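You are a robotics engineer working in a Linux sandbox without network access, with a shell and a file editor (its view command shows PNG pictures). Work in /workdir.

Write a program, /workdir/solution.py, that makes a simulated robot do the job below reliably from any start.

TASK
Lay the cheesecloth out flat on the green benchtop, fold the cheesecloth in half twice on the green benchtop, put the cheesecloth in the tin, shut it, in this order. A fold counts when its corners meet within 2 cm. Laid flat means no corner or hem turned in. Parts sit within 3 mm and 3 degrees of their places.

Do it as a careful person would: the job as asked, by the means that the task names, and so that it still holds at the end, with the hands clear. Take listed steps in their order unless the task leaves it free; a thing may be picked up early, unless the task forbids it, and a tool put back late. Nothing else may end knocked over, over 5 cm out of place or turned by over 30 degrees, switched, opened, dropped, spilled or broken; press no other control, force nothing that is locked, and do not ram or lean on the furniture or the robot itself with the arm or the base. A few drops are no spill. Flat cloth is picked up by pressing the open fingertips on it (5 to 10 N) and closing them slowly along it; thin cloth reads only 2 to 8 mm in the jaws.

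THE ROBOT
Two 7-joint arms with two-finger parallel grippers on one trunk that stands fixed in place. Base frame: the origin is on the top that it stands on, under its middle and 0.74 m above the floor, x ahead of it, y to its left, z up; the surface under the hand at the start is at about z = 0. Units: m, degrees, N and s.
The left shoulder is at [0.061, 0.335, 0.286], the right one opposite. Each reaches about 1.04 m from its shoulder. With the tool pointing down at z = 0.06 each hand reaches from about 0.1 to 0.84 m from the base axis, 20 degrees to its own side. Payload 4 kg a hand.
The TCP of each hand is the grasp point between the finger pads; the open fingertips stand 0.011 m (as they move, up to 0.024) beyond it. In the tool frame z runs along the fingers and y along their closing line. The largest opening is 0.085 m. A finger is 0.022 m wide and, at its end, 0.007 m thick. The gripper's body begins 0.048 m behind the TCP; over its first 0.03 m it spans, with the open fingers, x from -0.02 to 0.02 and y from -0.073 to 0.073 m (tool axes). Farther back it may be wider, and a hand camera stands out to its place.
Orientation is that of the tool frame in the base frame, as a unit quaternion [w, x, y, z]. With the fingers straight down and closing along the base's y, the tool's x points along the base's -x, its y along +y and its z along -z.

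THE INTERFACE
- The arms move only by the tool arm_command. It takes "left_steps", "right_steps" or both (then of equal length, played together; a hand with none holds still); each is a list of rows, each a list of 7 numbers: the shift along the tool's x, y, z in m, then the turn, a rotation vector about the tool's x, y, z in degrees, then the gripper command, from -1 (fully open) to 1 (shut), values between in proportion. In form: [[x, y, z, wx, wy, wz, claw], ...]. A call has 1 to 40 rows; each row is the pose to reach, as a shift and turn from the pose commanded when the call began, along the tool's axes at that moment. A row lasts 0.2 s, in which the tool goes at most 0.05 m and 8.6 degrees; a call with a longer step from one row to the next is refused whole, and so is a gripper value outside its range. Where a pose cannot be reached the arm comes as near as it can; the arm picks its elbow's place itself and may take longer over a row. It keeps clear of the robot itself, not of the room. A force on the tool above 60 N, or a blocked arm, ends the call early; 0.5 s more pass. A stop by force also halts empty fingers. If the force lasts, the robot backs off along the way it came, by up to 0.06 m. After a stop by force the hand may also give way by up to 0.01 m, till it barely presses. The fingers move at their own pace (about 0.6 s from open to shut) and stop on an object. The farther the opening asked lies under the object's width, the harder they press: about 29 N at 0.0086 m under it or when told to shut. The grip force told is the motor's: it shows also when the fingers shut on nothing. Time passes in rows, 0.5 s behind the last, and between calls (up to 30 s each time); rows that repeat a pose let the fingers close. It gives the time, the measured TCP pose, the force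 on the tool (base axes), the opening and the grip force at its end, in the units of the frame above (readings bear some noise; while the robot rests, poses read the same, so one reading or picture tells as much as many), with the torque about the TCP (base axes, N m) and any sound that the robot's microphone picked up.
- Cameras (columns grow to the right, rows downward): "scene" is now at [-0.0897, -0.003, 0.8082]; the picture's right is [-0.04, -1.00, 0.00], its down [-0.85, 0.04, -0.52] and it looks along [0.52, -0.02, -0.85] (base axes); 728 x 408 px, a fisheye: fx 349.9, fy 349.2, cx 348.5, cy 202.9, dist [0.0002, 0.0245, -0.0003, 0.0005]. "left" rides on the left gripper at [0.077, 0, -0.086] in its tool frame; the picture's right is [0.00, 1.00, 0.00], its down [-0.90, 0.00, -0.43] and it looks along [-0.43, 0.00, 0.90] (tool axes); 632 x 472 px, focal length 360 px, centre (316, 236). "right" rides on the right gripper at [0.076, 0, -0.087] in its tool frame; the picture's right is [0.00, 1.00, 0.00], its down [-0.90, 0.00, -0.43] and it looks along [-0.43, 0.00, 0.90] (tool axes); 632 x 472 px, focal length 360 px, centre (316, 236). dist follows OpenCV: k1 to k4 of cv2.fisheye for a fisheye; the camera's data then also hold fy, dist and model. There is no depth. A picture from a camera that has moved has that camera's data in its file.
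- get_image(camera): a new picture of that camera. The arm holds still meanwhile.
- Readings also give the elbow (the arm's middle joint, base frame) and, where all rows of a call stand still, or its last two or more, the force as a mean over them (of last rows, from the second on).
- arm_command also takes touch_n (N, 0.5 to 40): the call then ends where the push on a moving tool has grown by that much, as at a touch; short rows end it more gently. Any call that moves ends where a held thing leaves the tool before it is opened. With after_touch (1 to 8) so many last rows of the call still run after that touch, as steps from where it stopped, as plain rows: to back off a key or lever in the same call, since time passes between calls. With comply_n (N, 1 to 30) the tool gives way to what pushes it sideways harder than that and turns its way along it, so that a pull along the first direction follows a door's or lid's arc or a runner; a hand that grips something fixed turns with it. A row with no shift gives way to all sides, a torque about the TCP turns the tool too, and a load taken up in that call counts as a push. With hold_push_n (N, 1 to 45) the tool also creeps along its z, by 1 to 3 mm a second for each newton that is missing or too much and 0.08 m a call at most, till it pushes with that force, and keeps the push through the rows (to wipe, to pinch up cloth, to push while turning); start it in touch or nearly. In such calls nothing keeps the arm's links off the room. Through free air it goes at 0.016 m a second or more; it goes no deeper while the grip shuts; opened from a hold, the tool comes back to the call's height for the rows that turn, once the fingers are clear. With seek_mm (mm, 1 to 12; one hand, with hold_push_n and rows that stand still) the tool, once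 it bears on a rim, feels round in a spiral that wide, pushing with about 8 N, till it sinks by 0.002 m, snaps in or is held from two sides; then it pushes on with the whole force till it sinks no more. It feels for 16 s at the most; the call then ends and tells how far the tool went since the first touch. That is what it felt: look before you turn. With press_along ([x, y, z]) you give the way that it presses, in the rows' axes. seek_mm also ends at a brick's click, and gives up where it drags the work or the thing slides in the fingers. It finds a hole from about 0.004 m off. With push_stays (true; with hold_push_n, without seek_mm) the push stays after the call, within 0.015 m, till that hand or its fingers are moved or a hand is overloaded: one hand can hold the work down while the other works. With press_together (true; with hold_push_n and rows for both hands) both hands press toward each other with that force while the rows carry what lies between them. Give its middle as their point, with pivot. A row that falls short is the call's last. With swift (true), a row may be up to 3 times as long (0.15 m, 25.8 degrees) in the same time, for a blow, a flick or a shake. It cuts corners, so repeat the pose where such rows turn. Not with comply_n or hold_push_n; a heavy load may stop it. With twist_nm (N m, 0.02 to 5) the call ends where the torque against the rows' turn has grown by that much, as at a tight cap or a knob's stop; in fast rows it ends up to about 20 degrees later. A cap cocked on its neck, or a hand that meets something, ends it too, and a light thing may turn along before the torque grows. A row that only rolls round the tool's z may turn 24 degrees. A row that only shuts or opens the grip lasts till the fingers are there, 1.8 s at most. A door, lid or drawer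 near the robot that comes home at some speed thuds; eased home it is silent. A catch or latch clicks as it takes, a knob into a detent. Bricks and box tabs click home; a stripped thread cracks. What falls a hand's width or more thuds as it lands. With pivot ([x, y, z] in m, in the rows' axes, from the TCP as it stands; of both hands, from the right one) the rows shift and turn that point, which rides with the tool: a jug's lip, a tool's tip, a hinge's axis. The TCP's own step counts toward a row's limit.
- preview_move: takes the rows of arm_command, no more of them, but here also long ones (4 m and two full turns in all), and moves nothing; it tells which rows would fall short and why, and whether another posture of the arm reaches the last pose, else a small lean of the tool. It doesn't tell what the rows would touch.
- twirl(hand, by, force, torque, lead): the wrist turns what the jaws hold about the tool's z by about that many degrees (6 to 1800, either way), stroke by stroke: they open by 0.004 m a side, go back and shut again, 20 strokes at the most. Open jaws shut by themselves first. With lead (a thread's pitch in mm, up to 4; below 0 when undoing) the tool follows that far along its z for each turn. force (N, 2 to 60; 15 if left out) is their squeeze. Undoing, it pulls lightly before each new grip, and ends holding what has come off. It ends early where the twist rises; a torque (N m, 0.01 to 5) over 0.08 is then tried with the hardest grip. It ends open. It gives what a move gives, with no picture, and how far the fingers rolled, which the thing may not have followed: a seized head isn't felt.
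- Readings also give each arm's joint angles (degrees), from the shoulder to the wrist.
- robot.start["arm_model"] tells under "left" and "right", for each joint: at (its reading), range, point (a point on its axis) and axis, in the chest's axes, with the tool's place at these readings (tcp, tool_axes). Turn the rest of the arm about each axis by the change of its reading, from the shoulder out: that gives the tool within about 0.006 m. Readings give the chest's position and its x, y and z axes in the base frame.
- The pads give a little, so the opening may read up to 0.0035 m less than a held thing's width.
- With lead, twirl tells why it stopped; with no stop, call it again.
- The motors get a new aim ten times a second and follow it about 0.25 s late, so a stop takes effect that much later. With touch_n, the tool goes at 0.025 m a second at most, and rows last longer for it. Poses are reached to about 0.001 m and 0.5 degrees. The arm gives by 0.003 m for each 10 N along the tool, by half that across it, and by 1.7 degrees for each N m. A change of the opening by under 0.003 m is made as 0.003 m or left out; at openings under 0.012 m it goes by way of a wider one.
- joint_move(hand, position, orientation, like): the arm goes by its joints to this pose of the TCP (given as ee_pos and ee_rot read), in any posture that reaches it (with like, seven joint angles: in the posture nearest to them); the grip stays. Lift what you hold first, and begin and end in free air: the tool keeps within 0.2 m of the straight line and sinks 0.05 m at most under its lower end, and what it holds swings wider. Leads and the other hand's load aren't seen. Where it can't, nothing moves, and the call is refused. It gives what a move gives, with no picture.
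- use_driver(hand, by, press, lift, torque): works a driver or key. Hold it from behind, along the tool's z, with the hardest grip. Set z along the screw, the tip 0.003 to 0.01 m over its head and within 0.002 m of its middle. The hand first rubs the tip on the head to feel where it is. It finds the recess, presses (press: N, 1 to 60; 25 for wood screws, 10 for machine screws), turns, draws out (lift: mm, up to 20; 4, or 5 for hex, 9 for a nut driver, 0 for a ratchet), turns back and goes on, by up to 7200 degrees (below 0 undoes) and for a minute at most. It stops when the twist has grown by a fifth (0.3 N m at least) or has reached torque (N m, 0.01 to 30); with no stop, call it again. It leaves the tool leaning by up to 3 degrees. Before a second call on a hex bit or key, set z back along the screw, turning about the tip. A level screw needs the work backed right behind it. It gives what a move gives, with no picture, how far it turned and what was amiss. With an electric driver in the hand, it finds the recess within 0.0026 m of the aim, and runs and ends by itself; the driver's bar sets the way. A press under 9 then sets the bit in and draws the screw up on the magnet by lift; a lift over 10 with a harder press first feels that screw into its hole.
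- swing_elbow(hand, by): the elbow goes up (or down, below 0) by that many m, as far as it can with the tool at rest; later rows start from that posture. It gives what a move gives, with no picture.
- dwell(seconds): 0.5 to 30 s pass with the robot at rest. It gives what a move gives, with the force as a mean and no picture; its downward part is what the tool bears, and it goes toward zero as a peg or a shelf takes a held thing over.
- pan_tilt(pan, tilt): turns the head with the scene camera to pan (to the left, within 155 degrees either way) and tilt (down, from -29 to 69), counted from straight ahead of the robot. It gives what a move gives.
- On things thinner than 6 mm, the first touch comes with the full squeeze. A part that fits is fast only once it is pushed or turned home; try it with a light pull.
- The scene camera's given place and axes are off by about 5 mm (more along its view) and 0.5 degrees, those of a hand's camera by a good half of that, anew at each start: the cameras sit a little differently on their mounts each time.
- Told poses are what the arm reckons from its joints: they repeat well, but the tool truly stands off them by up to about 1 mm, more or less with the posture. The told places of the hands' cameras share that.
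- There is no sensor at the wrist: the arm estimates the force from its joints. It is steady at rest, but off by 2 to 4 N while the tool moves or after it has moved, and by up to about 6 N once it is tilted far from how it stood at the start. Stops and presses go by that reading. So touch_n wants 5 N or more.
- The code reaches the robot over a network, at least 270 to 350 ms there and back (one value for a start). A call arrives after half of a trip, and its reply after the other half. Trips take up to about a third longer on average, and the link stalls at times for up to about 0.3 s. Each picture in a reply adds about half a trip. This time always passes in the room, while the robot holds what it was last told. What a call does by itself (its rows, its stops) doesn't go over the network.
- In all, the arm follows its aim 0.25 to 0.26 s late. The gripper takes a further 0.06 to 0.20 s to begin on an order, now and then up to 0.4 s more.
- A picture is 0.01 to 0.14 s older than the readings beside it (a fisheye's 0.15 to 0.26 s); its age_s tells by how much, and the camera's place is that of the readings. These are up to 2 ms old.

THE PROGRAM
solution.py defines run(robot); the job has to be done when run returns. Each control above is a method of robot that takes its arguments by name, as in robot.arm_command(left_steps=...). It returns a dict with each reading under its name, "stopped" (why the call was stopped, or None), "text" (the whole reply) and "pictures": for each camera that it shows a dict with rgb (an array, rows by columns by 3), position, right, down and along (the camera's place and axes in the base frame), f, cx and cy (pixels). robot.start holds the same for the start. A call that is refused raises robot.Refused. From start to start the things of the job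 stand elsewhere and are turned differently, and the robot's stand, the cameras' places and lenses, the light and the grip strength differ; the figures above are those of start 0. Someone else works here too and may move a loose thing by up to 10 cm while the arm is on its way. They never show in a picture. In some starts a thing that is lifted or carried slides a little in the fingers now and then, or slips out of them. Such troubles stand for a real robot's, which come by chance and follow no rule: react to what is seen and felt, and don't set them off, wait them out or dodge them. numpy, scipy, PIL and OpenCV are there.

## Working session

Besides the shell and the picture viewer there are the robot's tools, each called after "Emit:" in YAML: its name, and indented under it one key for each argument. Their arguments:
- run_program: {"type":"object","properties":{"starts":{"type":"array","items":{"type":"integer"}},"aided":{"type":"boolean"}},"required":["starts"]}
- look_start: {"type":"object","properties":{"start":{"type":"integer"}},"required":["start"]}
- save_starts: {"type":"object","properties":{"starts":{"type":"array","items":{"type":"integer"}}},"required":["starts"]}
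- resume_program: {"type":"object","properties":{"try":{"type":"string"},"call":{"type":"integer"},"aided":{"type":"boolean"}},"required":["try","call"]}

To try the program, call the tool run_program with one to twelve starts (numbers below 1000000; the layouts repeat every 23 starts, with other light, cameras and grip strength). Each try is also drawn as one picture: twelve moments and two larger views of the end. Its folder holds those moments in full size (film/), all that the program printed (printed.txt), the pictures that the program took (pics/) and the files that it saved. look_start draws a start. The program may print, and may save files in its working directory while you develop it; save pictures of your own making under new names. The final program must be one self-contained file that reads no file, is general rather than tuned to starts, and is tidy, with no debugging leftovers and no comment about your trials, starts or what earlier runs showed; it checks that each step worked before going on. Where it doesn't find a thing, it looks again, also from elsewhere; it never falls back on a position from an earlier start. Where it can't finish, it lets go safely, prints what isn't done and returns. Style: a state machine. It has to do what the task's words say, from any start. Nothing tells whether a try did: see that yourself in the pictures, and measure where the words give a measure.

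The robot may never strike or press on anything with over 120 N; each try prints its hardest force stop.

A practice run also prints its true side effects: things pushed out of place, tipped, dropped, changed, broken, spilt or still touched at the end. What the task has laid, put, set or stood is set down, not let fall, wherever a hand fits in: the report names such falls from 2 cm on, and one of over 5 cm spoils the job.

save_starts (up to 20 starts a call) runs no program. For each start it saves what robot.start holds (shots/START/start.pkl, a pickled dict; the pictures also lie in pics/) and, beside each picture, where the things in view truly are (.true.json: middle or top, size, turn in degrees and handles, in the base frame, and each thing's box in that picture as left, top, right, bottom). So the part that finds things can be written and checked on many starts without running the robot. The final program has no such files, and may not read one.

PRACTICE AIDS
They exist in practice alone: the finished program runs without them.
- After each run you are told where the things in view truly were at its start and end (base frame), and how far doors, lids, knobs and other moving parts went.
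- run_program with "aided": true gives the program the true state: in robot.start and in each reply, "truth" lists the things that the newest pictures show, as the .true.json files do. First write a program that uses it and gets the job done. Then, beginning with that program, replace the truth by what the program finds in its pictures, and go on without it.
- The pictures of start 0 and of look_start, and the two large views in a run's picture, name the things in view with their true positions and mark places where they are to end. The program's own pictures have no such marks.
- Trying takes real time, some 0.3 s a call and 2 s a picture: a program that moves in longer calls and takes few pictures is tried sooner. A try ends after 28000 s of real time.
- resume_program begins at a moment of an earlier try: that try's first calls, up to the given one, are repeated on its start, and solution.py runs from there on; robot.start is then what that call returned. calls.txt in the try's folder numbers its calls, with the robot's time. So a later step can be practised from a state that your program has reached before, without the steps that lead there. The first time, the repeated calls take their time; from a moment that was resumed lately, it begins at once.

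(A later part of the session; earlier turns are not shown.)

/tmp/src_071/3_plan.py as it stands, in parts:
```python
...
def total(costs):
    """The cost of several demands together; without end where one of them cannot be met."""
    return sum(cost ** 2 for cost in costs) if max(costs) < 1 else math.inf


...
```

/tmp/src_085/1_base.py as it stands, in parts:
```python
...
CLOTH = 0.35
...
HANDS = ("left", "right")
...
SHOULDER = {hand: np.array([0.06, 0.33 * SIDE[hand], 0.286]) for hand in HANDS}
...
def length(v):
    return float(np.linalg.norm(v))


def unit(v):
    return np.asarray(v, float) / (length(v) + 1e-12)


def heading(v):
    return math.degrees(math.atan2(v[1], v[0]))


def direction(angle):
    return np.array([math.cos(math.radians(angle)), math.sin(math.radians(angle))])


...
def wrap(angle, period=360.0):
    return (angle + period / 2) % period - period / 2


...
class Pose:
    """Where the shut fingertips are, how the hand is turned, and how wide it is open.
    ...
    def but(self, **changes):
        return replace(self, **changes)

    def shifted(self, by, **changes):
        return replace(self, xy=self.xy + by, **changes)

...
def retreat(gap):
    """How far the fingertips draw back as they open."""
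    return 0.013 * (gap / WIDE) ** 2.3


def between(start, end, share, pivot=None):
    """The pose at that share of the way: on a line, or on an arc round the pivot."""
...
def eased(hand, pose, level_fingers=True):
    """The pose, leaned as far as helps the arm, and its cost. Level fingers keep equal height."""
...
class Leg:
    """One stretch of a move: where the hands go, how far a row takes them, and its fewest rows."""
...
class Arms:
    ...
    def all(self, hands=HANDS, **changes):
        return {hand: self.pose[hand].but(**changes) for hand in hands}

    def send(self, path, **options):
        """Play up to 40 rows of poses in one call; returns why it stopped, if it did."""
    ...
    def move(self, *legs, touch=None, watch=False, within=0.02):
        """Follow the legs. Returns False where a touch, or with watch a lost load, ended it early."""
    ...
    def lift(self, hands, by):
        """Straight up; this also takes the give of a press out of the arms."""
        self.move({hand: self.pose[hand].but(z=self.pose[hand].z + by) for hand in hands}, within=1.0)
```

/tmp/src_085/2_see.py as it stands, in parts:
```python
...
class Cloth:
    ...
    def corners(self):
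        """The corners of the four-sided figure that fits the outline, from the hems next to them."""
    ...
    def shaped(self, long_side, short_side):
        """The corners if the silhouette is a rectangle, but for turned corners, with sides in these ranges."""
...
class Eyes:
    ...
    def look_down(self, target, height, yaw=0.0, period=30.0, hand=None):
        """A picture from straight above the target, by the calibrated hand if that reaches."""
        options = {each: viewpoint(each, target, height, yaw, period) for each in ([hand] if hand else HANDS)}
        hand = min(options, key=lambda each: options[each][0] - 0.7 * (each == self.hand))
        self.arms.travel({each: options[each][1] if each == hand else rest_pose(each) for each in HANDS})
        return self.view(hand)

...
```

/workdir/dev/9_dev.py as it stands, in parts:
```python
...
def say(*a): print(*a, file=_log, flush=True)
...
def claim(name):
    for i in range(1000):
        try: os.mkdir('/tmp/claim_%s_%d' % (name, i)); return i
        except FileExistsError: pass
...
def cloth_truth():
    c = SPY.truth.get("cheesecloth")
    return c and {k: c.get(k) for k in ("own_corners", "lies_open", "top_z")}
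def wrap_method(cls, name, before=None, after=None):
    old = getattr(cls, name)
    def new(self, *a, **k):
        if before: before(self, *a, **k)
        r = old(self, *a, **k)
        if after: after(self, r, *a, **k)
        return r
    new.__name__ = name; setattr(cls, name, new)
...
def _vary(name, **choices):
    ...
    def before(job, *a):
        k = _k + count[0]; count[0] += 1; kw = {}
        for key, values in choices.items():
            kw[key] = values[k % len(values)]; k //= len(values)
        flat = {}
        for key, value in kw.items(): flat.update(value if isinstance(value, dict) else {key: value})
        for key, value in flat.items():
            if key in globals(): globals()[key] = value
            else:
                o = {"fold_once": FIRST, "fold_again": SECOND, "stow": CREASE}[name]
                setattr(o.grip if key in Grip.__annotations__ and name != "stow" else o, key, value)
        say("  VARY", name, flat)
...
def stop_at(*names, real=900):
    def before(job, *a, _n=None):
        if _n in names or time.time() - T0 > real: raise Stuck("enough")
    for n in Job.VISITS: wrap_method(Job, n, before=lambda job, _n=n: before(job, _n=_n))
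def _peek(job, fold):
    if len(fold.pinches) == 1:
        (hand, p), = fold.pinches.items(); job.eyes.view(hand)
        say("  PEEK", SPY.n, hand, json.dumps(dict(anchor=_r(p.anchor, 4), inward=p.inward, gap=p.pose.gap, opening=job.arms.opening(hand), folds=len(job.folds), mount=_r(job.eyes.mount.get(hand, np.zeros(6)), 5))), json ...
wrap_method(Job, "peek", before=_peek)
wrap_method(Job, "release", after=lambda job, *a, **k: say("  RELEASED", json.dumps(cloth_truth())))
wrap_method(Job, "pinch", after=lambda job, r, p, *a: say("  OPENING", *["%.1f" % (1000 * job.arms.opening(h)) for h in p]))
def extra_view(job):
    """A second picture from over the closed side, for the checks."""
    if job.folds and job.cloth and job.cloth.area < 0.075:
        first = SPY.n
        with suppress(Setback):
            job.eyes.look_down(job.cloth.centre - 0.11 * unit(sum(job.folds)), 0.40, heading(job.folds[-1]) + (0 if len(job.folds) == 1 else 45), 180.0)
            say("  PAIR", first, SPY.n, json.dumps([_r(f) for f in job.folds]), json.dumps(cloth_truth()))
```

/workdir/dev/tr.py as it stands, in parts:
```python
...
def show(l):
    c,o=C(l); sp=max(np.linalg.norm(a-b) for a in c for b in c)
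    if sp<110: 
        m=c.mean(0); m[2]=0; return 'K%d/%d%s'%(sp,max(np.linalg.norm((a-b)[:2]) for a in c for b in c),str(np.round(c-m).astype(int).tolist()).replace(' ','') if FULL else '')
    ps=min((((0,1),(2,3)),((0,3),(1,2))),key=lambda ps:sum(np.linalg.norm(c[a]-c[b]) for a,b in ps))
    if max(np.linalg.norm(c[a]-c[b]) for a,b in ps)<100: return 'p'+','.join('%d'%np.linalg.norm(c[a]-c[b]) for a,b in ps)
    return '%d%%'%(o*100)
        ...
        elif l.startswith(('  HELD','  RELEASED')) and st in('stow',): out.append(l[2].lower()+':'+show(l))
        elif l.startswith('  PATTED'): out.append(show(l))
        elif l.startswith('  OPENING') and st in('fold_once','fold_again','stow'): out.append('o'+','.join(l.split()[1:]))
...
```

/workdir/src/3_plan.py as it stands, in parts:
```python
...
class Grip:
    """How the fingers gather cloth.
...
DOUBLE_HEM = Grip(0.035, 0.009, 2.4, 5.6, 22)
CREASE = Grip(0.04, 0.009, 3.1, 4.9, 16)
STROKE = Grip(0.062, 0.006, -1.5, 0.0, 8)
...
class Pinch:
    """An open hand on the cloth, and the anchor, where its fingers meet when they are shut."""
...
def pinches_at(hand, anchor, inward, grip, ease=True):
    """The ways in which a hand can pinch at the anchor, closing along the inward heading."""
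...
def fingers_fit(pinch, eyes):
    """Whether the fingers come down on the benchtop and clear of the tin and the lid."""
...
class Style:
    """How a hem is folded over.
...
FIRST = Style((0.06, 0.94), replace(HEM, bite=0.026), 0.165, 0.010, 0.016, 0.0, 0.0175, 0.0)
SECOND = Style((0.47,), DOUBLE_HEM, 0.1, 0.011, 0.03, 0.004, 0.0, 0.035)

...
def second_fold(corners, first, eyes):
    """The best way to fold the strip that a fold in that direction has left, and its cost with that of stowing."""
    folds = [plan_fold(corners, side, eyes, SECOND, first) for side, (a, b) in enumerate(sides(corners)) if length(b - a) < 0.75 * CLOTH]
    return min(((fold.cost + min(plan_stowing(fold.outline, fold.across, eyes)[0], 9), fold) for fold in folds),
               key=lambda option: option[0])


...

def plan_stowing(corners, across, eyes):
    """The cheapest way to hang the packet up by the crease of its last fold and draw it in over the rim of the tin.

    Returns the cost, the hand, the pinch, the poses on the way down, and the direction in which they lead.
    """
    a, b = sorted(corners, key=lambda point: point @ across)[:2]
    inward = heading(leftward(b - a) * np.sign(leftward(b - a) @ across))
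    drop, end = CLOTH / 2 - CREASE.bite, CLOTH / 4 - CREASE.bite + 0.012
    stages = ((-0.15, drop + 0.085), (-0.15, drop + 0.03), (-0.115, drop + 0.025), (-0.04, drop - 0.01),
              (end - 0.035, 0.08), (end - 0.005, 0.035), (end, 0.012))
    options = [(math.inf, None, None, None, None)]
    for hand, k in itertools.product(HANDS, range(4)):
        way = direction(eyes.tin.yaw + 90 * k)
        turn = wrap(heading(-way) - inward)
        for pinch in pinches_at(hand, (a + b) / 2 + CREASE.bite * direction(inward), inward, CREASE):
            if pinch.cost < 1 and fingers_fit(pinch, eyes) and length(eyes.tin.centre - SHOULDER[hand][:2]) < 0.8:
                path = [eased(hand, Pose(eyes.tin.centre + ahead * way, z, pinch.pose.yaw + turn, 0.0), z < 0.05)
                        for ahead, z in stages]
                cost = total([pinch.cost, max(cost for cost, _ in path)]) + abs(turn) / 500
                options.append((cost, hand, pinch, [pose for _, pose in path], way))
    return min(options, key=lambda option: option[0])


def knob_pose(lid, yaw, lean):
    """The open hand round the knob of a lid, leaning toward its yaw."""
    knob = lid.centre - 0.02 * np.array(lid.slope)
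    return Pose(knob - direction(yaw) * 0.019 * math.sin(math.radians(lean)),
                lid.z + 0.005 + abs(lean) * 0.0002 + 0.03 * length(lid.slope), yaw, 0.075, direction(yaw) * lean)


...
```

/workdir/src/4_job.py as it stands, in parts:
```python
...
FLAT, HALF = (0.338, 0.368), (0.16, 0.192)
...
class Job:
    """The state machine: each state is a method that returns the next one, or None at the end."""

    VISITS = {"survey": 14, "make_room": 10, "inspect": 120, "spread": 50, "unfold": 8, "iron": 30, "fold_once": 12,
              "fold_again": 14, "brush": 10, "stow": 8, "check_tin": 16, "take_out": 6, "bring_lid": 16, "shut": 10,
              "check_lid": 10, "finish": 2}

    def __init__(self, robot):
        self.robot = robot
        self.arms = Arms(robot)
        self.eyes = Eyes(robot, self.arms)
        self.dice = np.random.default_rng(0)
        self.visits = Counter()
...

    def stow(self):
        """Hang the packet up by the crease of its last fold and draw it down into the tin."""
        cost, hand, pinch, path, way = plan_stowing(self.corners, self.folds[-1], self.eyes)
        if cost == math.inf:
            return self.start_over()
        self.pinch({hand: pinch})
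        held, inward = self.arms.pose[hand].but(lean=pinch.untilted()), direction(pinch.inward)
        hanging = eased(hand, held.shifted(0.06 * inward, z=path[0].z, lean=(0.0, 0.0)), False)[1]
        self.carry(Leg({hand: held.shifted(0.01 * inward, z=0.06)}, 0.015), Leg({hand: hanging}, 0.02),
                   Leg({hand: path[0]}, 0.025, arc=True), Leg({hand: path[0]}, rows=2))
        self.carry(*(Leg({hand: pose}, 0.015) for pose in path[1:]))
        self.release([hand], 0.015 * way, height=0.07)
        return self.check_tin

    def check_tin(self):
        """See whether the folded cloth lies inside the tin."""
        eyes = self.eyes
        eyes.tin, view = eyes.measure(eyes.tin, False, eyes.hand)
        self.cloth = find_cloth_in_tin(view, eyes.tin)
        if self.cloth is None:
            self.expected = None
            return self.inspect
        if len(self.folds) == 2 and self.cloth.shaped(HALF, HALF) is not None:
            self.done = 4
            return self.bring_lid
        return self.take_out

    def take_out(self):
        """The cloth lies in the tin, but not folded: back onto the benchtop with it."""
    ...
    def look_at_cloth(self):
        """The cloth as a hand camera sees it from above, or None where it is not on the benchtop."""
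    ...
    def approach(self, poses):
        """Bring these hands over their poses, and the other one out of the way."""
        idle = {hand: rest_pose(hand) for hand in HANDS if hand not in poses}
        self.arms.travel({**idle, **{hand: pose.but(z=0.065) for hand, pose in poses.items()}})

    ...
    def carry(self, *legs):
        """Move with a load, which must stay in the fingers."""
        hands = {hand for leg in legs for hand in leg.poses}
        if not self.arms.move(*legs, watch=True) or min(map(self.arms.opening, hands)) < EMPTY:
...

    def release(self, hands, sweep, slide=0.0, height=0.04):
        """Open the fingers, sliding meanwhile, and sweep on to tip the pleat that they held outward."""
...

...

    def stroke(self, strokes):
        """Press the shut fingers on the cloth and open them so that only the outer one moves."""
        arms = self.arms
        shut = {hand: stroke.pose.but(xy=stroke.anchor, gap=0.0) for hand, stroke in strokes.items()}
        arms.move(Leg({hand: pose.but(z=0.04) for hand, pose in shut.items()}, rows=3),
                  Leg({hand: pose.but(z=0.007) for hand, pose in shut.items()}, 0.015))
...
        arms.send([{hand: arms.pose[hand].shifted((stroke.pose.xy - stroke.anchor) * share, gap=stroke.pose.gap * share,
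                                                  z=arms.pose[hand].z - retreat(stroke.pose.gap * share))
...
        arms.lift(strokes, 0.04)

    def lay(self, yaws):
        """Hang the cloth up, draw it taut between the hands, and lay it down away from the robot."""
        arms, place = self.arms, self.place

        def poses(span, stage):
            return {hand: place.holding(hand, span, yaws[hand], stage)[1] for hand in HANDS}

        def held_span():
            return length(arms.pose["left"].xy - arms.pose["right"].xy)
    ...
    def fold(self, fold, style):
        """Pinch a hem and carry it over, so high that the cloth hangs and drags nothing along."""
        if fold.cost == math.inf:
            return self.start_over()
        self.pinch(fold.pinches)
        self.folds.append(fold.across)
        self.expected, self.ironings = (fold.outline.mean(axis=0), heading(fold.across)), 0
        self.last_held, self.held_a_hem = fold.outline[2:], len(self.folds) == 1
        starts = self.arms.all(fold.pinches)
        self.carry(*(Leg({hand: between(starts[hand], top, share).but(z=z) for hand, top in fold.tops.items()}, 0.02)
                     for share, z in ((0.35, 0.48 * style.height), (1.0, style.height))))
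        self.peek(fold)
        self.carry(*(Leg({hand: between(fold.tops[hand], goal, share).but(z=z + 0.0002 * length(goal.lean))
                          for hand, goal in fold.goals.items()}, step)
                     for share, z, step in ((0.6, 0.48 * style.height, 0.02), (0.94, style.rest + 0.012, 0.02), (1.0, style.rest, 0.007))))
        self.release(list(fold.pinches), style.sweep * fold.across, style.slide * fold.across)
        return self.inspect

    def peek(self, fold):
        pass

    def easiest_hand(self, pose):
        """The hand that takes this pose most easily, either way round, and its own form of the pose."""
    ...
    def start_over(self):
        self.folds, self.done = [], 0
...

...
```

View /tmp/m.png

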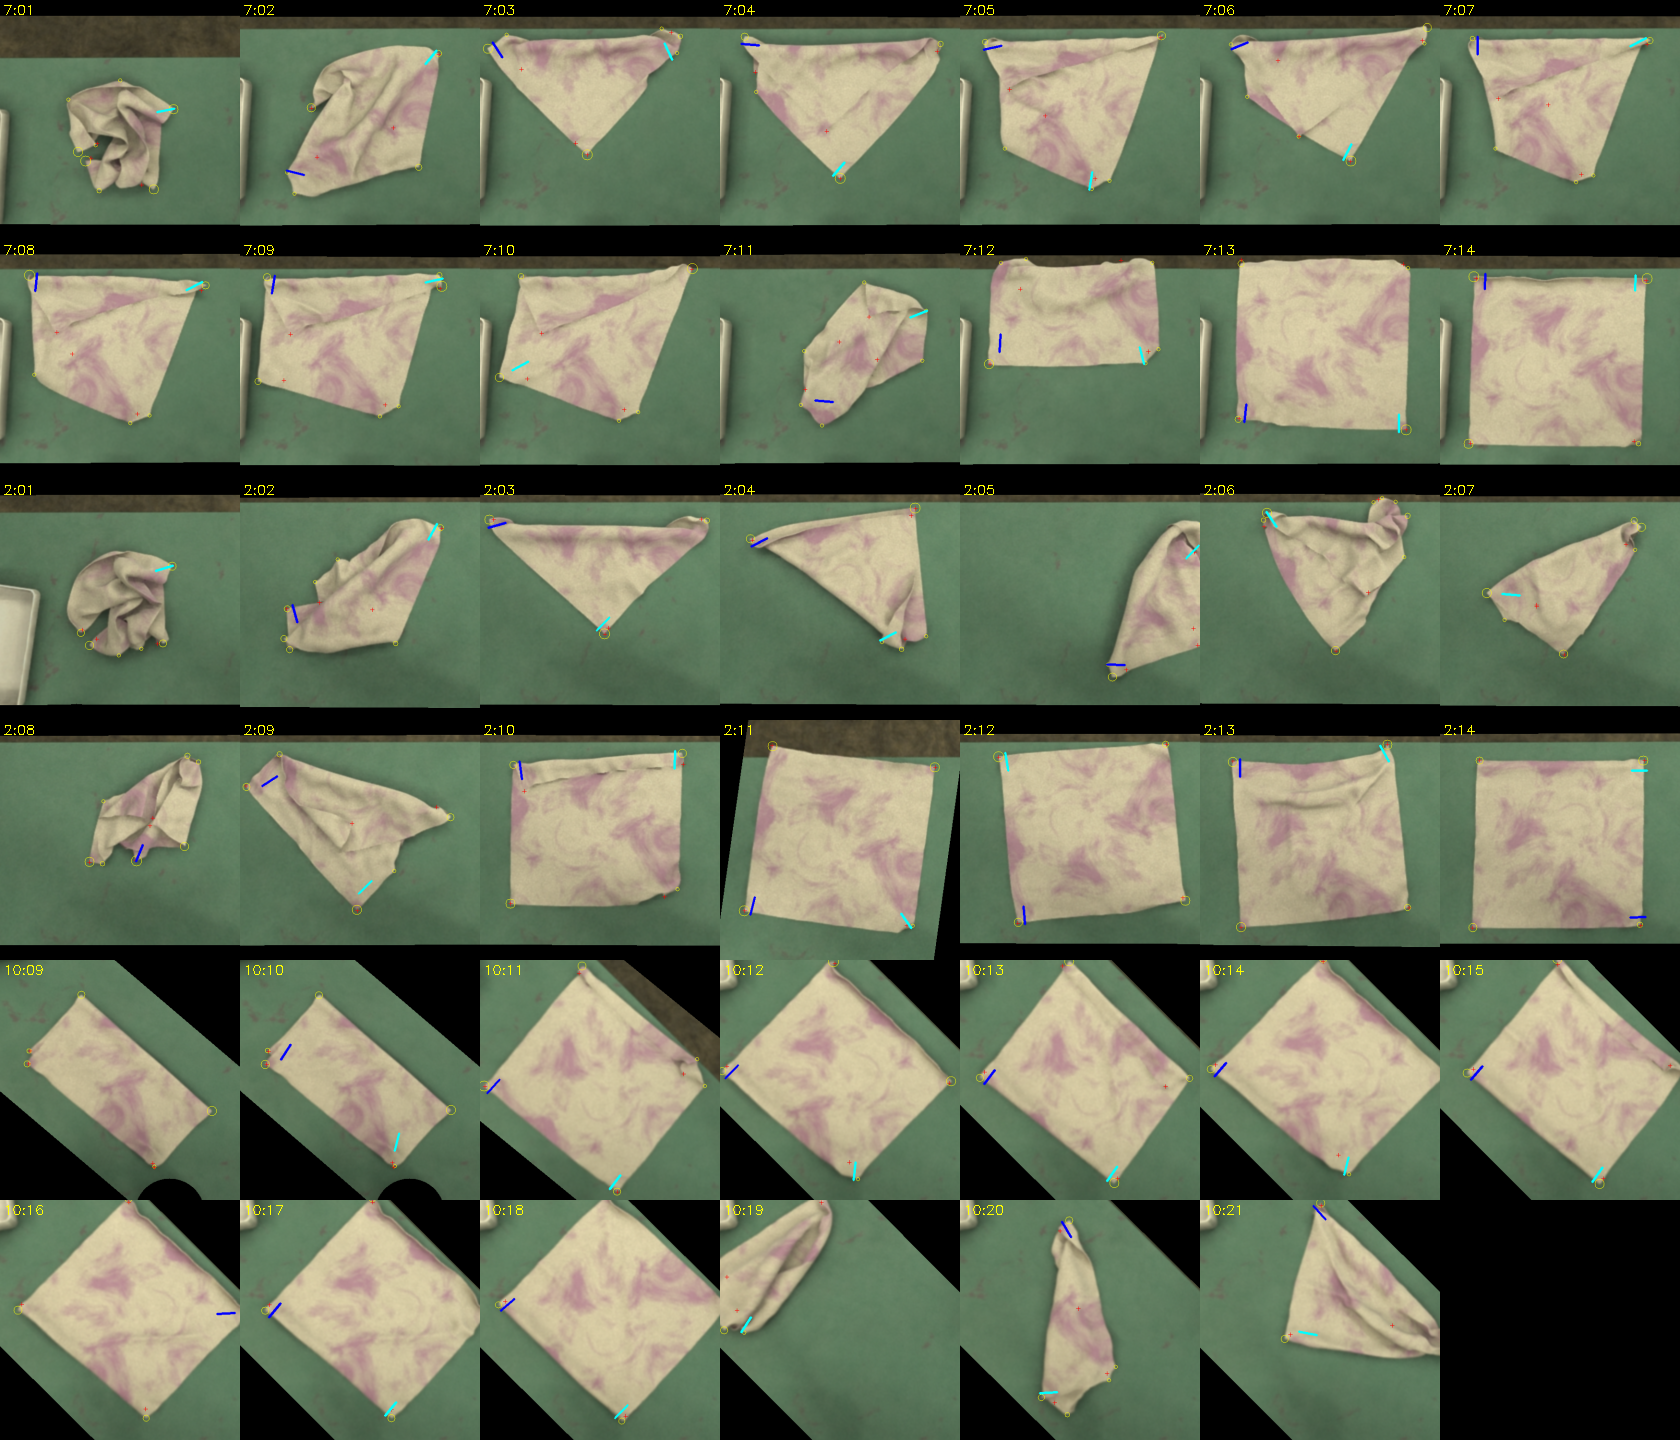

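```bash
cd /workdir; python3 - <<'E'
def cut(s, a, b, new):
    i=s.index(a); j=s.index(b, i); return s[:i]+new+s[j:]
p='/workdir/src/3_plan.py'; s=open(p).read()
s=s.replace("CREASE = Grip(0.04, 0.009, 3.1, 4.9, 16)","CORNERS = Grip(0.064, 0.006, 3.0, 0.0, 12)")
s=s.replace("SECOND = Style((0.47,), DOUBLE_HEM, 0.1, 0.011, 0.03, 0.004, 0.0, 0.035)","SECOND = Style((0.47,), DOUBLE_HEM, 0.1, 0.011, 0.036, 0.004, 0.0, 0.038)")
s=s.replace("plan_stowing(fold.outline, fold.across, eyes)","plan_stowing(fold.outline, first + fold.across, eyes)")
s=cut(s,'def plan_stowing','def knob_pose','''def plan_stowing(corners, loose, eyes):
    """The cheapest way to hang the packet up by its loose corners and draw it down along a diagonal of the tin.

    Returns the cost, the hand, the pinch, the poses on the way down, and the direction of the diagonal.
    """
    corner = max(corners, key=lambda point: point @ loose)
    inward, half = heading(corners.mean(axis=0) - corner), CLOTH / 2 / math.sqrt(2)
    drop, end = 2 * half - CORNERS.bite, half - CORNERS.bite
    stages = ((0.01 - half, drop + 0.1), (0.01 - half, drop + 0.033), (0.05 - half, drop - 0.037), (0.0, 0.44 * drop),
              (end - 0.012, 0.03), (end, 0.014))
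    options = [(math.inf, None, None, None, None)]
    for hand, k in itertools.product(HANDS, range(4)):
        way = direction(eyes.tin.yaw + 45 + 90 * k)
        turn = wrap(heading(-way) - inward)
        for pinch in pinches_at(hand, corner + CORNERS.bite * direction(inward), inward, CORNERS):
            if pinch.cost < 1 and fingers_fit(pinch, eyes) and length(eyes.tin.centre - SHOULDER[hand][:2]) < 0.75:
                path = [eased(hand, Pose(eyes.tin.centre + ahead * way, z, pinch.pose.yaw + turn, 0.0), z < 0.1)
                        for ahead, z in stages]
                cost = total([pinch.cost, max(cost for cost, _ in path)]) + abs(turn) / 1000
                options.append((cost, hand, pinch, [pose for _, pose in path], way))
    return min(options, key=lambda option: option[0])


''')
open(p,'w').write(s)
p='/workdir/src/4_job.py'; s=open(p).read()
s=cut(s,'    def stow(self):','    def check_tin','''    def stow(self):
        """Hang the packet up by its loose corners and draw it down into the tin."""
        cost, hand, pinch, path, way = plan_stowing(self.corners, sum(self.folds), self.eyes)
        if cost == math.inf:
            return self.start_over()
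        self.pinch({hand: pinch})
        held, inward = self.arms.pose[hand].but(lean=(0.0, 0.0)), direction(pinch.inward)
        self.carry(Leg({hand: held.shifted(0.04 * inward, z=path[0].z / 2)}, 0.02),
                   Leg({hand: eased(hand, held.shifted(0.1 * inward, z=path[0].z), False)[1]}, 0.02),
                   Leg({hand: path[0]}, 0.025, arc=True), Leg({hand: path[0]}, rows=3))
        self.carry(*(Leg({hand: pose}, 0.015) for pose in path[1:]))
        self.unpinch(hand, way)
        return self.check_tin

    def unpinch(self, hand, way):
        self.release([hand], 0.015 * way, height=0.07)

''')
s=s.replace("        self.peek(fold)\n","").replace('''    def peek(self, fold):
        pass

''','')
s=cut(s,'''        self.carry(*(Leg({hand: between(starts[hand], top, share)''','''        self.release(list(fold.pinches)''','''        self.carry(*(Leg({hand: between(starts[hand], top, share).but(z=z) for hand, top in fold.tops.items()}, 0.02)
                     for share, z in ((0.35, 0.48 * style.height), (1.0, style.height))),
                   *(Leg({hand: between(fold.tops[hand], goal, share).but(z=z + 0.0002 * length(goal.lean))
                          for hand, goal in fold.goals.items()}, step)
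                     for share, z, step in ((0.6, 0.48 * style.height, 0.02), (0.94, style.rest + 0.012, 0.02), (1.0, style.rest, 0.007))))
''')
s=cut(s,'    def stroke(self, strokes):','    def lay(self','''    def stroke(self, strokes):
        """Press the shut fingers on the cloth and open them so that only the outer one moves."""
        shut = {hand: stroke.pose.but(xy=stroke.anchor, gap=0.0) for hand, stroke in strokes.items()}
        self.arms.move(Leg({hand: pose.but(z=0.04) for hand, pose in shut.items()}, rows=3),
                       Leg({hand: pose.but(z=0.007 + 0.002 * len(self.folds) ** 2) for hand, pose in shut.items()}, 0.015))
        self.open_along(strokes)
        self.arms.lift(strokes, 0.04)

    def open_along(self, strokes):
        arms = self.arms
        arms.send([arms.all(strokes)] * 4, hold_push_n=STROKE.push)
        arms.send([{hand: arms.pose[hand].shifted((stroke.pose.xy - stroke.anchor) * share, gap=stroke.pose.gap * share,
                                                  z=arms.pose[hand].z - retreat(stroke.pose.gap * share))
                    for hand, stroke in strokes.items()} for share in (*np.linspace(0.125, 1, 8), 1.0)], hold_push_n=STROKE.push)

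''')
open(p,'w').write(s)
p='/workdir/dev/9_dev.py'; s=open(p).read()
s=cut(s,'def _peek','wrap_method(Job, "release", after','')
s=s.replace('"stow": CREASE','"stow": CORNERS')
s=s[:s.index('def extra_view')]+'''def close_up(job, corner, inward, tag, z=0.0):
    """A close picture of a corner, for the checks."""
    with suppress(Setback):
        view = job.eyes.look_down(corner + 0.008 * inward, 0.21 + z, heading(inward), 45.0)
        pickle.dump(dict(rgb=view.lens["rgb"], lens={k: v for k, v in view.lens.items() if k != "rgb"}, position=view.position, axes=view.axes, bench=view.bench_colour, corner=corner, corners=job.corners, inward=inward, folds=job.folds, tag=tag, truth=cloth_truth()), open("k%03d.pkl" % SPY.n, "wb"))
        say("  CLOSE", SPY.n, tag, json.dumps(cloth_truth()))
'''
open(p,'w').write(s)
E
cat > dev/variant.py <<'E'
stop_at(real=1700)
_k = claim("v087"); _n = Counter()
def _true(): return np.array(cloth_truth()["own_corners"])
def _stroke_at(job, edge, outward, reach, tilt=-1.5, free=False):
    options = [(s.cost + length(edge - SHOULDER[h][:2]), h, s) for h in HANDS for s in pinches_at(h, edge - reach * direction(outward), outward + 180, replace(STROKE, bite=reach, tilt=tilt)) if s.cost < 1 and (free or fingers_fit(s, job.eyes))]
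    if options:
        _, hand, s = min(options, key=lambda o: o[0]); job.approach({hand: s.pose.but(xy=s.anchor, gap=0.0)}); job.stroke({hand: s}); job.arms.lift([hand], 0.03)
_inspect = Job.inspect
def inspect(job):
    cloth = job.cloth = job.look_at_cloth()
    if cloth is not None and job.folds and job.ironings == 0 and _n["fresh"] != job.visits["fold_once"] * 100 + job.visits["fold_again"]:
        _n["fresh"] = job.visits["fold_once"] * 100 + job.visits["fold_again"]
        job.corners = cloth.shaped(FLAT if len(job.folds) == 1 else (0.16, 0.2), (0.16, 0.2))
        if job.corners is not None and len(job.folds) == 1:
            u = job.folds[0]; ends = sorted(job.corners, key=lambda q: q @ u)[2:]
            for c in ends:
                inward = unit(-u + unit(np.mean(ends, axis=0) - c)); close_up(job, c, inward, "f1")
                t = _true(); t = t[np.argsort(np.linalg.norm(t[:, :2] - c, axis=1))[:2]]
                if length(t[0] - t[1]) > 0.014:
                    say("  NOTE f1stroke"); _stroke_at(job, c + 0.02 * inward + 0.014 * u, heading(u), 0.055); close_up(job, c, inward, "f1s")
        elif job.corners is not None:
            v, u = job.folds; c = max(job.corners, key=lambda q: q @ (u + v)); inward = -unit(u + v); close_up(job, c, inward, "f2")
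            _n["f2"] += 1; kind = (_k + _n["f2"]) % 2
            say("  NOTE f2stroke", ("diag", "along")[kind])
            if kind == 0: _stroke_at(job, c, heading(-inward), 0.06, 0.0)
            else: _stroke_at(job, c - 0.02 * v, heading(u), 0.06, 0.0)
            close_up(job, c, inward, "f2s%d" % kind)
        cloth = job.cloth = job.look_at_cloth()
    old, job.look_at_cloth = job.look_at_cloth, lambda: cloth
    try: return _inspect(job)
    finally: del job.look_at_cloth
Job.inspect = inspect
def unpinch(job, hand, way):
    arms = job.arms; _n["st"] += 1; kind = (_k // 2 + _n["st"]) % 2; say("  NOTE unpinch", ("press", "light")[kind]); say("  HELD", json.dumps(cloth_truth()))
    pose = arms.pose[hand]; gap = CORNERS.bite
    if kind == 0:
        job.open_along({hand: Pinch(pose.shifted(way * gap / 2, gap=gap), pose.xy, 0, 0, STROKE)}); arms.lift([hand], 0.07)
    else:
        arms.move(Leg({hand: pose.shifted(way * gap / 2, gap=gap, z=0.011 - retreat(gap))}, rows=8)); arms.lift([hand], 0.07)
    c = pose.xy + gap * way; job.corners = None
    close_up(job, c, -way, "t%d" % kind)
    _stroke_at(job, c - 0.006 * way, heading(way), 0.06, 0.0, True)
    close_up(job, c, -way, "ts%d" % kind)
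Job.unpinch = unpinch
def bring_lid(job): return job.take_out()
Job.bring_lid = bring_lid
E
dev/build.sh; python3 - <<'E'
p='/workdir/dev/tr.py'; s=open(p).read()
s=s.replace("        elif l.startswith('  PATTED')","        elif l.startswith('  CLOSE'): out.append(l.split()[2]+'='+show(l))\n        elif l.startswith('  TINMOVED'): out.append('TINMOVED')\n        elif l.startswith('  PATTED')")
open(p,'w').write(s)
E
```

```text
1914 solution.py
```

Emit:
run_program:
  starts: [12,13,14,15,16,17,18,19,20,21,22,1]
  aided: true

```text
start 12: the program ran to its end; ended at 699 s after 263 calls; force stops 0; side effects: none; picture: runs/087_start12/film.png
truly, at the start (base frame, m): cheesecloth middle [0.428, -0.002, 0.019], its own corners [[0.353, -0.074, 0.001], [0.378, 0.052, 0.001], [0.392, 0.059, 0.016], [0.515, -0.099, 0.002]], 28% lying open; green benchtop top [0.28, -0.05, 0.0], turned -90.0 degrees; cloth tin top [0.293, 0.372, 0.004], turned -154.0 degrees; tin middle [0.293, 0.372, 0.023], turned -154.0 degrees; blue tin lid middle [0.354, -0.362, 0.022], turned -16.0 degrees
truly, at the end (base frame, m): cheesecloth middle [0.419, -0.015, 0.002], its own corners [[0.273, 0.178, 0.002], [0.222, -0.162, 0.005], [0.568, -0.216, 0.002], [0.614, 0.126, 0.007]], 97% lying open; green benchtop top [0.28, -0.05, 0.0], turned -90.0 degrees; cloth tin top [0.293, 0.372, 0.004], turned -154.0 degrees; tin middle [0.293, 0.372, 0.023], turned -154.0 degrees; blue tin lid middle [0.349, -0.425, 0.022], turned 1.0 degrees

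start 13: the program ran to its end; ended at 777 s after 315 calls; force stops 0; side effects: none; picture: runs/087_start13/film.png
truly, at the start (base frame, m): cheesecloth middle [0.127, 0.128, 0.019], its own corners [[0.205, 0.163, 0.001], [0.197, 0.058, 0.001], [0.171, 0.055, 0.038], [-0.001, 0.2, 0.001]], 27% lying open; green benchtop top [0.27, 0.1, 0.0], turned 90.0 degrees; cloth tin top [0.346, -0.271, 0.004], turned 81.0 degrees; tin middle [0.346, -0.271, 0.023], turned 81.0 degrees; blue tin lid middle [0.263, 0.35, 0.022], turned -98.0 degrees
truly, at the end (base frame, m): cheesecloth middle [0.276, -0.051, 0.005], its own corners [[0.201, -0.134, 0.005], [0.189, -0.122, 0.017], [0.191, -0.139, 0.007], [0.213, -0.106, 0.007]], 27% lying open; green benchtop top [0.27, 0.1, 0.0], turned 90.0 degrees; cloth tin top [0.347, -0.277, 0.004], turned 82.0 degrees; tin middle [0.347, -0.277, 0.023], turned 82.0 degrees; blue tin lid middle [0.298, 0.495, 0.022], turned -89.0 degrees

start 14: the program ran to its end; ended at 721 s after 279 calls; force stops 1, the hardest at 60 N; side effects: none; picture: runs/087_start14/film.png
truly, at the start (base frame, m): cheesecloth middle [0.439, -0.047, 0.022], its own corners [[0.401, -0.141, 0.001], [0.366, -0.021, 0.001], [0.364, 0.051, 0.039], [0.506, -0.102, 0.002]], 25% lying open; green benchtop top [0.28, -0.05, 0.0], turned -90.0 degrees; cloth tin top [0.33, 0.34, 0.004], turned 163.0 degrees; tin middle [0.33, 0.34, 0.023], turned 163.0 degrees; blue tin lid middle [0.358, -0.46, 0.022], turned -29.0 degrees
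truly, at the end (base frame, m): cheesecloth middle [0.318, 0.052, 0.006], its own corners [[0.233, 0.144, 0.012], [0.237, 0.14, 0.009], [0.234, 0.138, 0.004], [0.242, 0.125, 0.009]], 27% lying open; green benchtop top [0.28, -0.05, 0.0], turned -90.0 degrees; cloth tin top [0.33, 0.34, 0.004], turned 163.0 degrees; tin middle [0.33, 0.34, 0.023], turned 163.0 degrees; blue tin lid middle [0.358, -0.46, 0.022], turned -29.0 degrees

start 15: the program ran to its end; ended at 728 s after 293 calls; force stops 0; side effects: none; picture: runs/087_start15/film.png
truly, at the start (base frame, m): cheesecloth middle [0.369, 0.006, 0.019], its own corners [[0.321, -0.078, 0.001], [0.309, 0.04, 0.001], [0.307, 0.11, 0.041], [0.429, -0.073, 0.001]], 25% lying open; green benchtop top [0.28, -0.05, 0.0], turned -90.0 degrees; cloth tin top [0.387, 0.358, 0.004], turned 64.0 degrees; tin middle [0.387, 0.358, 0.023], turned 64.0 degrees; blue tin lid middle [0.4, -0.353, 0.022], turned -154.0 degrees
truly, at the end (base frame, m): cheesecloth middle [0.458, -0.093, 0.002], its own corners [[0.59, 0.118, 0.01], [0.595, -0.181, 0.021], [0.331, -0.305, 0.001], [0.259, 0.03, 0.017]], 93% lying open; green benchtop top [0.28, -0.05, 0.0], turned -90.0 degrees; cloth tin top [0.387, 0.358, 0.004], turned 64.0 degrees; tin middle [0.387, 0.358, 0.023], turned 64.0 degrees; blue tin lid middle [0.451, -0.441, 0.022], turned 180.0 degrees

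start 16: the program ran to its end; ended at 693 s after 270 calls; force stops 0; side effects: none; picture: runs/087_start16/film.png
truly, at the start (base frame, m): cheesecloth middle [0.419, -0.075, 0.018], its own corners [[0.356, -0.158, 0.001], [0.34, -0.028, 0.001], [0.341, -0.03, 0.013], [0.549, -0.152, 0.001]], 28% lying open; green benchtop top [0.28, -0.05, 0.0], turned -90.0 degrees; cloth tin top [0.439, 0.36, 0.004], turned -14.0 degrees; tin middle [0.439, 0.36, 0.023], turned -14.0 degrees; blue tin lid middle [0.453, -0.452, 0.022], turned -162.0 degrees
truly, at the end (base frame, m): cheesecloth middle [0.401, -0.045, 0.002], its own corners [[0.227, -0.224, 0.007], [0.225, 0.128, 0.001], [0.568, 0.14, 0.012], [0.58, -0.208, 0.001]], 98% lying open; green benchtop top [0.28, -0.05, 0.0], turned -90.0 degrees; cloth tin top [0.439, 0.36, 0.004], turned -14.0 degrees; tin middle [0.439, 0.36, 0.023], turned -14.0 degrees; blue tin lid middle [0.453, -0.452, 0.022], turned -162.0 degrees

start 17: the program ran to its end; ended at 735 s after 287 calls; force stops 0; side effects: none; picture: runs/087_start17/film.png
truly, at the start (base frame, m): cheesecloth middle [0.475, 0.004, 0.021], its own corners [[0.417, -0.078, 0.001], [0.409, 0.041, 0.001], [0.44, 0.112, 0.049], [0.567, -0.079, 0.001]], 28% lying open; green benchtop top [0.28, -0.05, 0.0], turned -90.0 degrees; cloth tin top [0.368, 0.315, 0.004], turned -106.0 degrees; tin middle [0.368, 0.315, 0.023], turned -106.0 degrees; blue tin lid middle [0.429, -0.434, 0.022], turned 63.0 degrees
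truly, at the end (base frame, m): cheesecloth middle [0.346, 0.352, 0.009], its own corners [[0.288, 0.444, 0.015], [0.289, 0.448, 0.009], [0.285, 0.45, 0.029], [0.296, 0.439, 0.007]], 26% lying open; green benchtop top [0.28, -0.05, 0.0], turned -90.0 degrees; cloth tin top [0.368, 0.315, 0.004], turned -106.0 degrees; tin middle [0.368, 0.315, 0.023], turned -106.0 degrees; blue tin lid middle [0.435, -0.463, 0.022], turned 90.0 degrees

start 18: the program ran to its end; ended at 744 s after 278 calls; force stops 0; side effects: none; picture: runs/087_start18/film.png
truly, at the start (base frame, m): cheesecloth middle [0.457, -0.108, 0.021], its own corners [[0.368, -0.15, 0.001], [0.429, -0.043, 0.001], [0.462, 0.004, 0.042], [0.472, -0.229, 0.001]], 25% lying open; green benchtop top [0.28, -0.05, 0.0], turned -90.0 degrees; cloth tin top [0.367, 0.335, 0.004], turned -84.0 degrees; tin middle [0.367, 0.335, 0.023], turned -84.0 degrees; blue tin lid middle [0.354, -0.337, 0.022], turned 121.0 degrees
truly, at the end (base frame, m): cheesecloth middle [0.282, -0.055, 0.003], its own corners [[0.188, -0.223, 0.002], [0.168, -0.21, 0.001], [0.208, 0.128, 0.008], [0.239, 0.113, 0.003]], 51% lying open; green benchtop top [0.28, -0.05, 0.0], turned -90.0 degrees; cloth tin top [0.367, 0.335, 0.004], turned -84.0 degrees; tin middle [0.367, 0.335, 0.023], turned -84.0 degrees; blue tin lid middle [0.343, -0.422, 0.022], turned 90.0 degrees

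start 19: the program ran to its end; ended at 759 s after 300 calls; force stops 0; side effects: none; picture: runs/087_start19/film.png
truly, at the start (base frame, m): cheesecloth middle [0.406, -0.018, 0.02], its own corners [[0.323, -0.079, 0.001], [0.369, 0.035, 0.001], [0.383, 0.098, 0.041], [0.464, -0.122, 0.002]], 27% lying open; green benchtop top [0.28, -0.05, 0.0], turned -90.0 degrees; cloth tin top [0.471, 0.386, 0.004], turned -83.0 degrees; tin middle [0.471, 0.386, 0.023], turned -83.0 degrees; blue tin lid middle [0.35, -0.439, 0.022], turned -59.0 degrees
truly, at the end (base frame, m): cheesecloth middle [0.455, 0.371, 0.009], its own corners [[0.39, 0.3, 0.005], [0.371, 0.287, 0.007], [0.385, 0.268, 0.005], [0.405, 0.289, 0.007]], 26% lying open; green benchtop top [0.28, -0.05, 0.0], turned -90.0 degrees; cloth tin top [0.471, 0.386, 0.004], turned -83.0 degrees; tin middle [0.471, 0.386, 0.023], turned -83.0 degrees; blue tin lid middle [0.35, -0.439, 0.022], turned -59.0 degrees

start 20: the program ran to its end; ended at 601 s after 230 calls; force stops 0; side effects: none; picture: runs/087_start20/film.png
truly, at the start (base frame, m): cheesecloth middle [0.378, -0.06, 0.019], its own corners [[0.314, -0.133, 0.001], [0.323, -0.014, 0.001], [0.33, -0.003, 0.013], [0.453, -0.162, 0.001]], 26% lying open; green benchtop top [0.28, -0.05, 0.0], turned -90.0 degrees; cloth tin top [0.365, 0.315, 0.004], turned -86.0 degrees; tin middle [0.365, 0.315, 0.023], turned -86.0 degrees; blue tin lid middle [0.378, -0.471, 0.022], turned 28.0 degrees
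truly, at the end (base frame, m): cheesecloth middle [0.4, -0.067, 0.002], its own corners [[0.219, 0.097, 0.001], [0.569, 0.117, 0.001], [0.577, -0.235, 0.012], [0.236, -0.244, 0.013]], 97% lying open; green benchtop top [0.28, -0.05, 0.0], turned -90.0 degrees; cloth tin top [0.365, 0.315, 0.004], turned -86.0 degrees; tin middle [0.365, 0.315, 0.023], turned -86.0 degrees; blue tin lid middle [0.378, -0.471, 0.022], turned 28.0 degrees

start 21: the program ran to its end; ended at 714 s after 282 calls; force stops 0; side effects: none; picture: runs/087_start21/film.png
truly, at the start (base frame, m): cheesecloth middle [0.369, -0.016, 0.017], its own corners [[0.299, -0.095, 0.001], [0.303, 0.026, 0.001], [0.276, 0.083, 0.001], [0.544, -0.051, 0.002]], 36% lying open; green benchtop top [0.28, -0.05, 0.0], turned -90.0 degrees; cloth tin top [0.373, 0.347, 0.004], turned 130.0 degrees; tin middle [0.373, 0.347, 0.023], turned 130.0 degrees; blue tin lid middle [0.362, -0.361, 0.022], turned 124.0 degrees
truly, at the end (base frame, m): cheesecloth middle [0.399, -0.111, 0.002], its own corners [[0.211, 0.054, 0.001], [0.245, -0.281, 0.013], [0.578, -0.276, 0.013], [0.563, 0.073, 0.01]], 98% lying open; green benchtop top [0.28, -0.05, 0.0], turned -90.0 degrees; cloth tin top [0.373, 0.347, 0.004], turned 130.0 degrees; tin middle [0.373, 0.347, 0.023], turned 130.0 degrees; blue tin lid middle [0.362, -0.447, 0.022], turned 90.0 degrees

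start 22: the program ran to its end; ended at 726 s after 289 calls; force stops 0; side effects: none; picture: runs/087_start22/film.png
truly, at the start (base frame, m): cheesecloth middle [0.471, -0.02, 0.021], its own corners [[0.413, -0.109, 0.001], [0.409, 0.013, 0.001], [0.423, 0.021, 0.015], [0.581, -0.076, 0.001]], 27% lying open; green benchtop top [0.28, -0.05, 0.0], turned -90.0 degrees; cloth tin top [0.399, 0.313, 0.004], turned 4.0 degrees; tin middle [0.399, 0.313, 0.023], turned 4.0 degrees; blue tin lid middle [0.333, -0.323, 0.022], turned 62.0 degrees
truly, at the end (base frame, m): cheesecloth middle [0.399, -0.069, 0.002], its own corners [[0.245, -0.252, 0.014], [0.575, -0.226, 0.018], [0.559, 0.12, 0.01], [0.237, 0.069, 0.001]], 96% lying open; green benchtop top [0.28, -0.05, 0.0], turned -90.0 degrees; cloth tin top [0.399, 0.313, 0.004], turned 4.0 degrees; tin middle [0.399, 0.313, 0.023], turned 4.0 degrees; blue tin lid middle [0.322, -0.449, 0.022], turned 91.0 degrees

start 1: the program ran to its end; ended at 764 s after 299 calls; force stops 0; side effects: none; picture: runs/087_start1/film.png
truly, at the start (base frame, m): cheesecloth middle [0.416, -0.023, 0.02], its own corners [[0.339, -0.086, 0.001], [0.355, 0.043, 0.001], [0.379, 0.076, 0.038], [0.511, -0.107, 0.001]], 27% lying open; green benchtop top [0.28, -0.05, 0.0], turned -90.0 degrees; cloth tin top [0.3, 0.342, 0.004], turned -75.0 degrees; tin middle [0.3, 0.342, 0.023], turned -75.0 degrees; blue tin lid middle [0.43, -0.336, 0.022], turned 11.0 degrees
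truly, at the end (base frame, m): cheesecloth middle [0.439, -0.004, 0.014], its own corners [[0.434, -0.06, 0.024], [0.579, 0.088, 0.006], [0.416, -0.089, 0.001], [0.315, -0.061, 0.001]], 31% lying open; green benchtop top [0.28, -0.05, 0.0], turned -90.0 degrees; cloth tin top [0.3, 0.342, 0.004], turned -75.0 degrees; tin middle [0.3, 0.342, 0.023], turned -75.0 degrees; blue tin lid middle [0.431, -0.45, 0.022], turned 2.0 degrees
```

```bash
cd /workdir; python3 dev/tr.py 087
```

```text
1: [27%] s [86%] s [99%] 
    F1 o1.6,2.1 [p4,3 c0] f1=p4,3 f1=p4,3 [p4,3 c0] F2 o6.4 [K18/9 c0] f2=K18/9 f2s1=K21/10 [K21/10 c0] stow o5.3 h:K49/13 t0=K25/8 ts0=K25/12 tin [K25/12 c634] take_out [32% c2378] s [96%] s [98%] iron [97% c0] iron [98% c0] s [98%] iron [16% c0] s <spread: empty> [16%] s [25%] s [49%] s [31%] t=762.9 END 31%
12: [28%] s <spread: slip> [32%] s <spread: slip> [33%] s [42%] s [52%] s [73%] s [93%] s [95%] iron [95% c443] 
    F1 o2.5,2.1 [p15,25 c0] f1=p15,25 f1s=p15,26 f1=p15,26 f1s=p24,26 [p24,26 c0] F2 o3.2 [K33/31 c928] f2=K33/31 f2s1=K31/28 [K31/28 c731] unfold [40%] s [96%] iron [97% c0] t=698.6 END 97%
13: [27%] s [52%] s [99%] 
    F1 o2.0,1.5 [p8,27 c0] f1=p8,27 f1=p8,27 f1s=p8,20 [p8,20 c0] F2 o6.8 [K22/7 c1] f2=K22/7 f2s0=K16/11 [K16/11 c0] stow o4.8 h:K26/5 t0=K20/19 ts0=K25/25 tin [K25/25 c2] take_out [p38,29 c1294] s [36%] s [96%] s [96%] iron [97% c0] iron [98% c0] s [95%] iron [95% c612] 
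    F1 o3.2,1.5 [p35,11 c380] f1=p35,11 f1=p35,11 f1s=p23,11 [p23,11 c279] F2 o8.8 TINMOVED [K29/29 c240] f2=K29/29 f2s1=K39/39 [K39/39 c76] t=776.2 END K39/39
14: [25%] s [75%] s [98%] 
    F1 o1.6,1.6 [p4,3 c1] f1=p4,3 f1=p4,3 [p4,3 c0] F2 o6.1 [K23/21 c67] f2=K23/21 f2s0=K18/15 [K18/15 c24] stow o16.8 <stow: slip> [K18/13 c17] stow o4.5 h:K43/37 t1=K49/37 ts1=K22/21 tin [K22/21 c35] take_out [33% c357] s [40%] s [50%] s [67%] s [95%] 
    F1 o1.9,2.4 [p9,22 c0] f1=p9,22 f1=p9,22 f1s=p9,11 [p9,11 c0] F2 o2.4 [K24/23 c1118] f2=K24/23 f2s1=K21/21 [K21/21 c1221] t=720.0 END K21/21
15: <make_room: the knob is not between the fingers> [25%] s <spread: slip> [30%] s [72%] s [97%] 
    F1 o2.1,2.1 [p9,2 c388] f1=p9,2 f1=p9,2 [p9,2 c364] F2 o3.6 [K78/78 c291] f2=K78/78 f2s1=K79/79 [K79/79 c203] stow o9.7 h:K95/95 t0=26% ts0=26% tin [26% c62] take_out [33% c1393] s <spread: slip> [43%] s <spread: slip> [28%] s [38%] s [87%] s [94%] s [93%] t=727.5 END 93%
16: [28%] s [78%] s [96%] 
    F1 o1.5,1.9 [p7,5 c0] f1=p7,5 f1=p7,5 [p7,5 c4] F2 o6.3 [K29/13 c511] f2=K29/13 f2s0=K60/60 [K60/60 c1120] unfold [37%] s [98%] 
    F1 o1.9,2.2 [p16,10 c0] f1=p16,10 f1=p16,10 f1s=p13,10 [p13,10 c0] F2 o6.7 [K17/13 c960] f2=K17/13 f2s1=K13/13 [K13/13 c581] stow o4.8 h:K38/15 t0=K14/7 ts0=K17/15 tin [K17/15 c106] take_out [28% c1628] s [46%] s [67%] s [98%] t=692.6 END 98%
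17: [28%] s [84%] s [99%] 
    F1 o1.6,1.6 [p2,6 c6] f1=p2,6 f1=p2,6 [p2,6 c4] F2 o4.0 [K22/19 c197] f2=K22/19 f2s0=K19/15 [K19/15 c182] stow o4.8 h:K48/33 t1=K34/14 ts1=K22/16 tin [K22/16 c0] take_out [32% c3891] s [54%] s [93%] s [97%] 
    F1 o2.4,2.0 [p15,14 c106] f1=p15,14 f1s=p10,14 f1=p10,14 f1s=p10,6 [p10,6 c0] F2 o4.4 [K17/12 c562] f2=K17/12 f2s1=K13/13 [K13/13 c331] stow o4.0 h:K28/19 t0=K23/16 ts0=K26/15 t=734.6 END K26/15
18: [26%] s <spread: empty> [25%] s [94%] s [98%] 
    F1 o1.5,1.5 [p3,4 c230] f1=p3,4 f1=p3,4 [p3,4 c225] F2 o6.0 [K11/10 c0] f2=K11/10 f2s1=K14/13 [K14/13 c0] stow o4.8 h:K23/12 t1=K28/28 ts1=K34/34 tin [K34/34 c5] take_out [27% c2507] s <spread: slip> [17%] s [32%] s [67%] s [97%] 
    F1 o2.1,2.4 [p26,29 c97] f1=p26,29 f1s=p26,34 f1=p26,34 f1s=p23,34 [p23,34 c0] t=742.9 END p23,34
19: [27%] s [76%] s [97%] 
    F1 o1.5,1.9 [p7,9 c206] f1=p7,9 f1=p7,9 [p7,9 c242] F2 o3.3 [K39/39 c882] f2=K39/39 f2s1=K39/39 [K39/39 c333] unfold [61%] s [97%] 
    F1 o1.5,1.9 [p10,9 c0] f1=p10,9 f1=p10,9 [p10,9 c0] F2 o4.1 [K102/102 c1960] f2=K102/102 f2s0=27% [27% c1207] brush [K101/101 c739] brush [K17/16 c7] unfold [48%] s [97%] s [97%] 
    F1 o1.5,1.5 [p2,9 c10] f1=p2,9 f1=p2,9 [p2,9 c0] F2 o5.6 [K19/19 c66] f2=K19/19 f2s1=K19/19 [K19/19 c28] stow o5.2 h:K46/28 t1=K29/28 ts1=K34/34 t=758.5 END K34/34
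20: [26%] s [79%] s [99%] 
    F1 o1.6,2.1 [p4,7 c49] f1=p4,7 f1=p4,7 [p4,7 c47] F2 o3.7 [K92/92 c938] f2=K92/92 f2s0=K95/95 [K95/95 c685] stow o3.7 h:24% t0=26% ts0=28% tin [28% c3613] take_out [25% c3174] s [p98,15] s [34%] s [41%] s [51%] s [97%] t=599.8 END 97%
21: [36%] s [81%] s [98%] 
    F1 o2.0,2.0 [p5,7 c0] f1=p5,7 f1=p5,7 [p5,7 c0] F2 o2.8 [K38/38 c2015] [K38/38 c2056] unfold [34%] s [99%] 
    F1 o1.7,2.0 [p31,11 c102] f1=p31,11 f1s=p16,11 f1=p16,11 [p16,11 c0] F2 o6.7 [K19/13 c614] f2=K19/13 f2s0=K21/20 [K21/20 c248] stow o3.9 h:25% t1=27% ts1=27% tin [27% c52] take_out [38% c1674] s <spread: slip> [46%] s [50%] s [95%] iron [98% c0] t=713.1 END 98%
22: [27%] s [80%] s [98%] 
    F1 o2.1,2.1 [p4,2 c159] f1=p4,2 f1=p4,2 [p4,2 c183] F2 o6.3 [K24/11 c632] f2=K24/11 f2s1=K24/13 [K24/13 c555] stow o4.9 h:K52/20 t1=K37/26 ts1=K32/29 tin [K32/29 c303] take_out [K101/100 c2204] s [p46,21] s [40%] s [72%] s [95%] iron [96% c143] iron [94% c180] s [96%] iron [96% c84] t=725.6 END 96%
```

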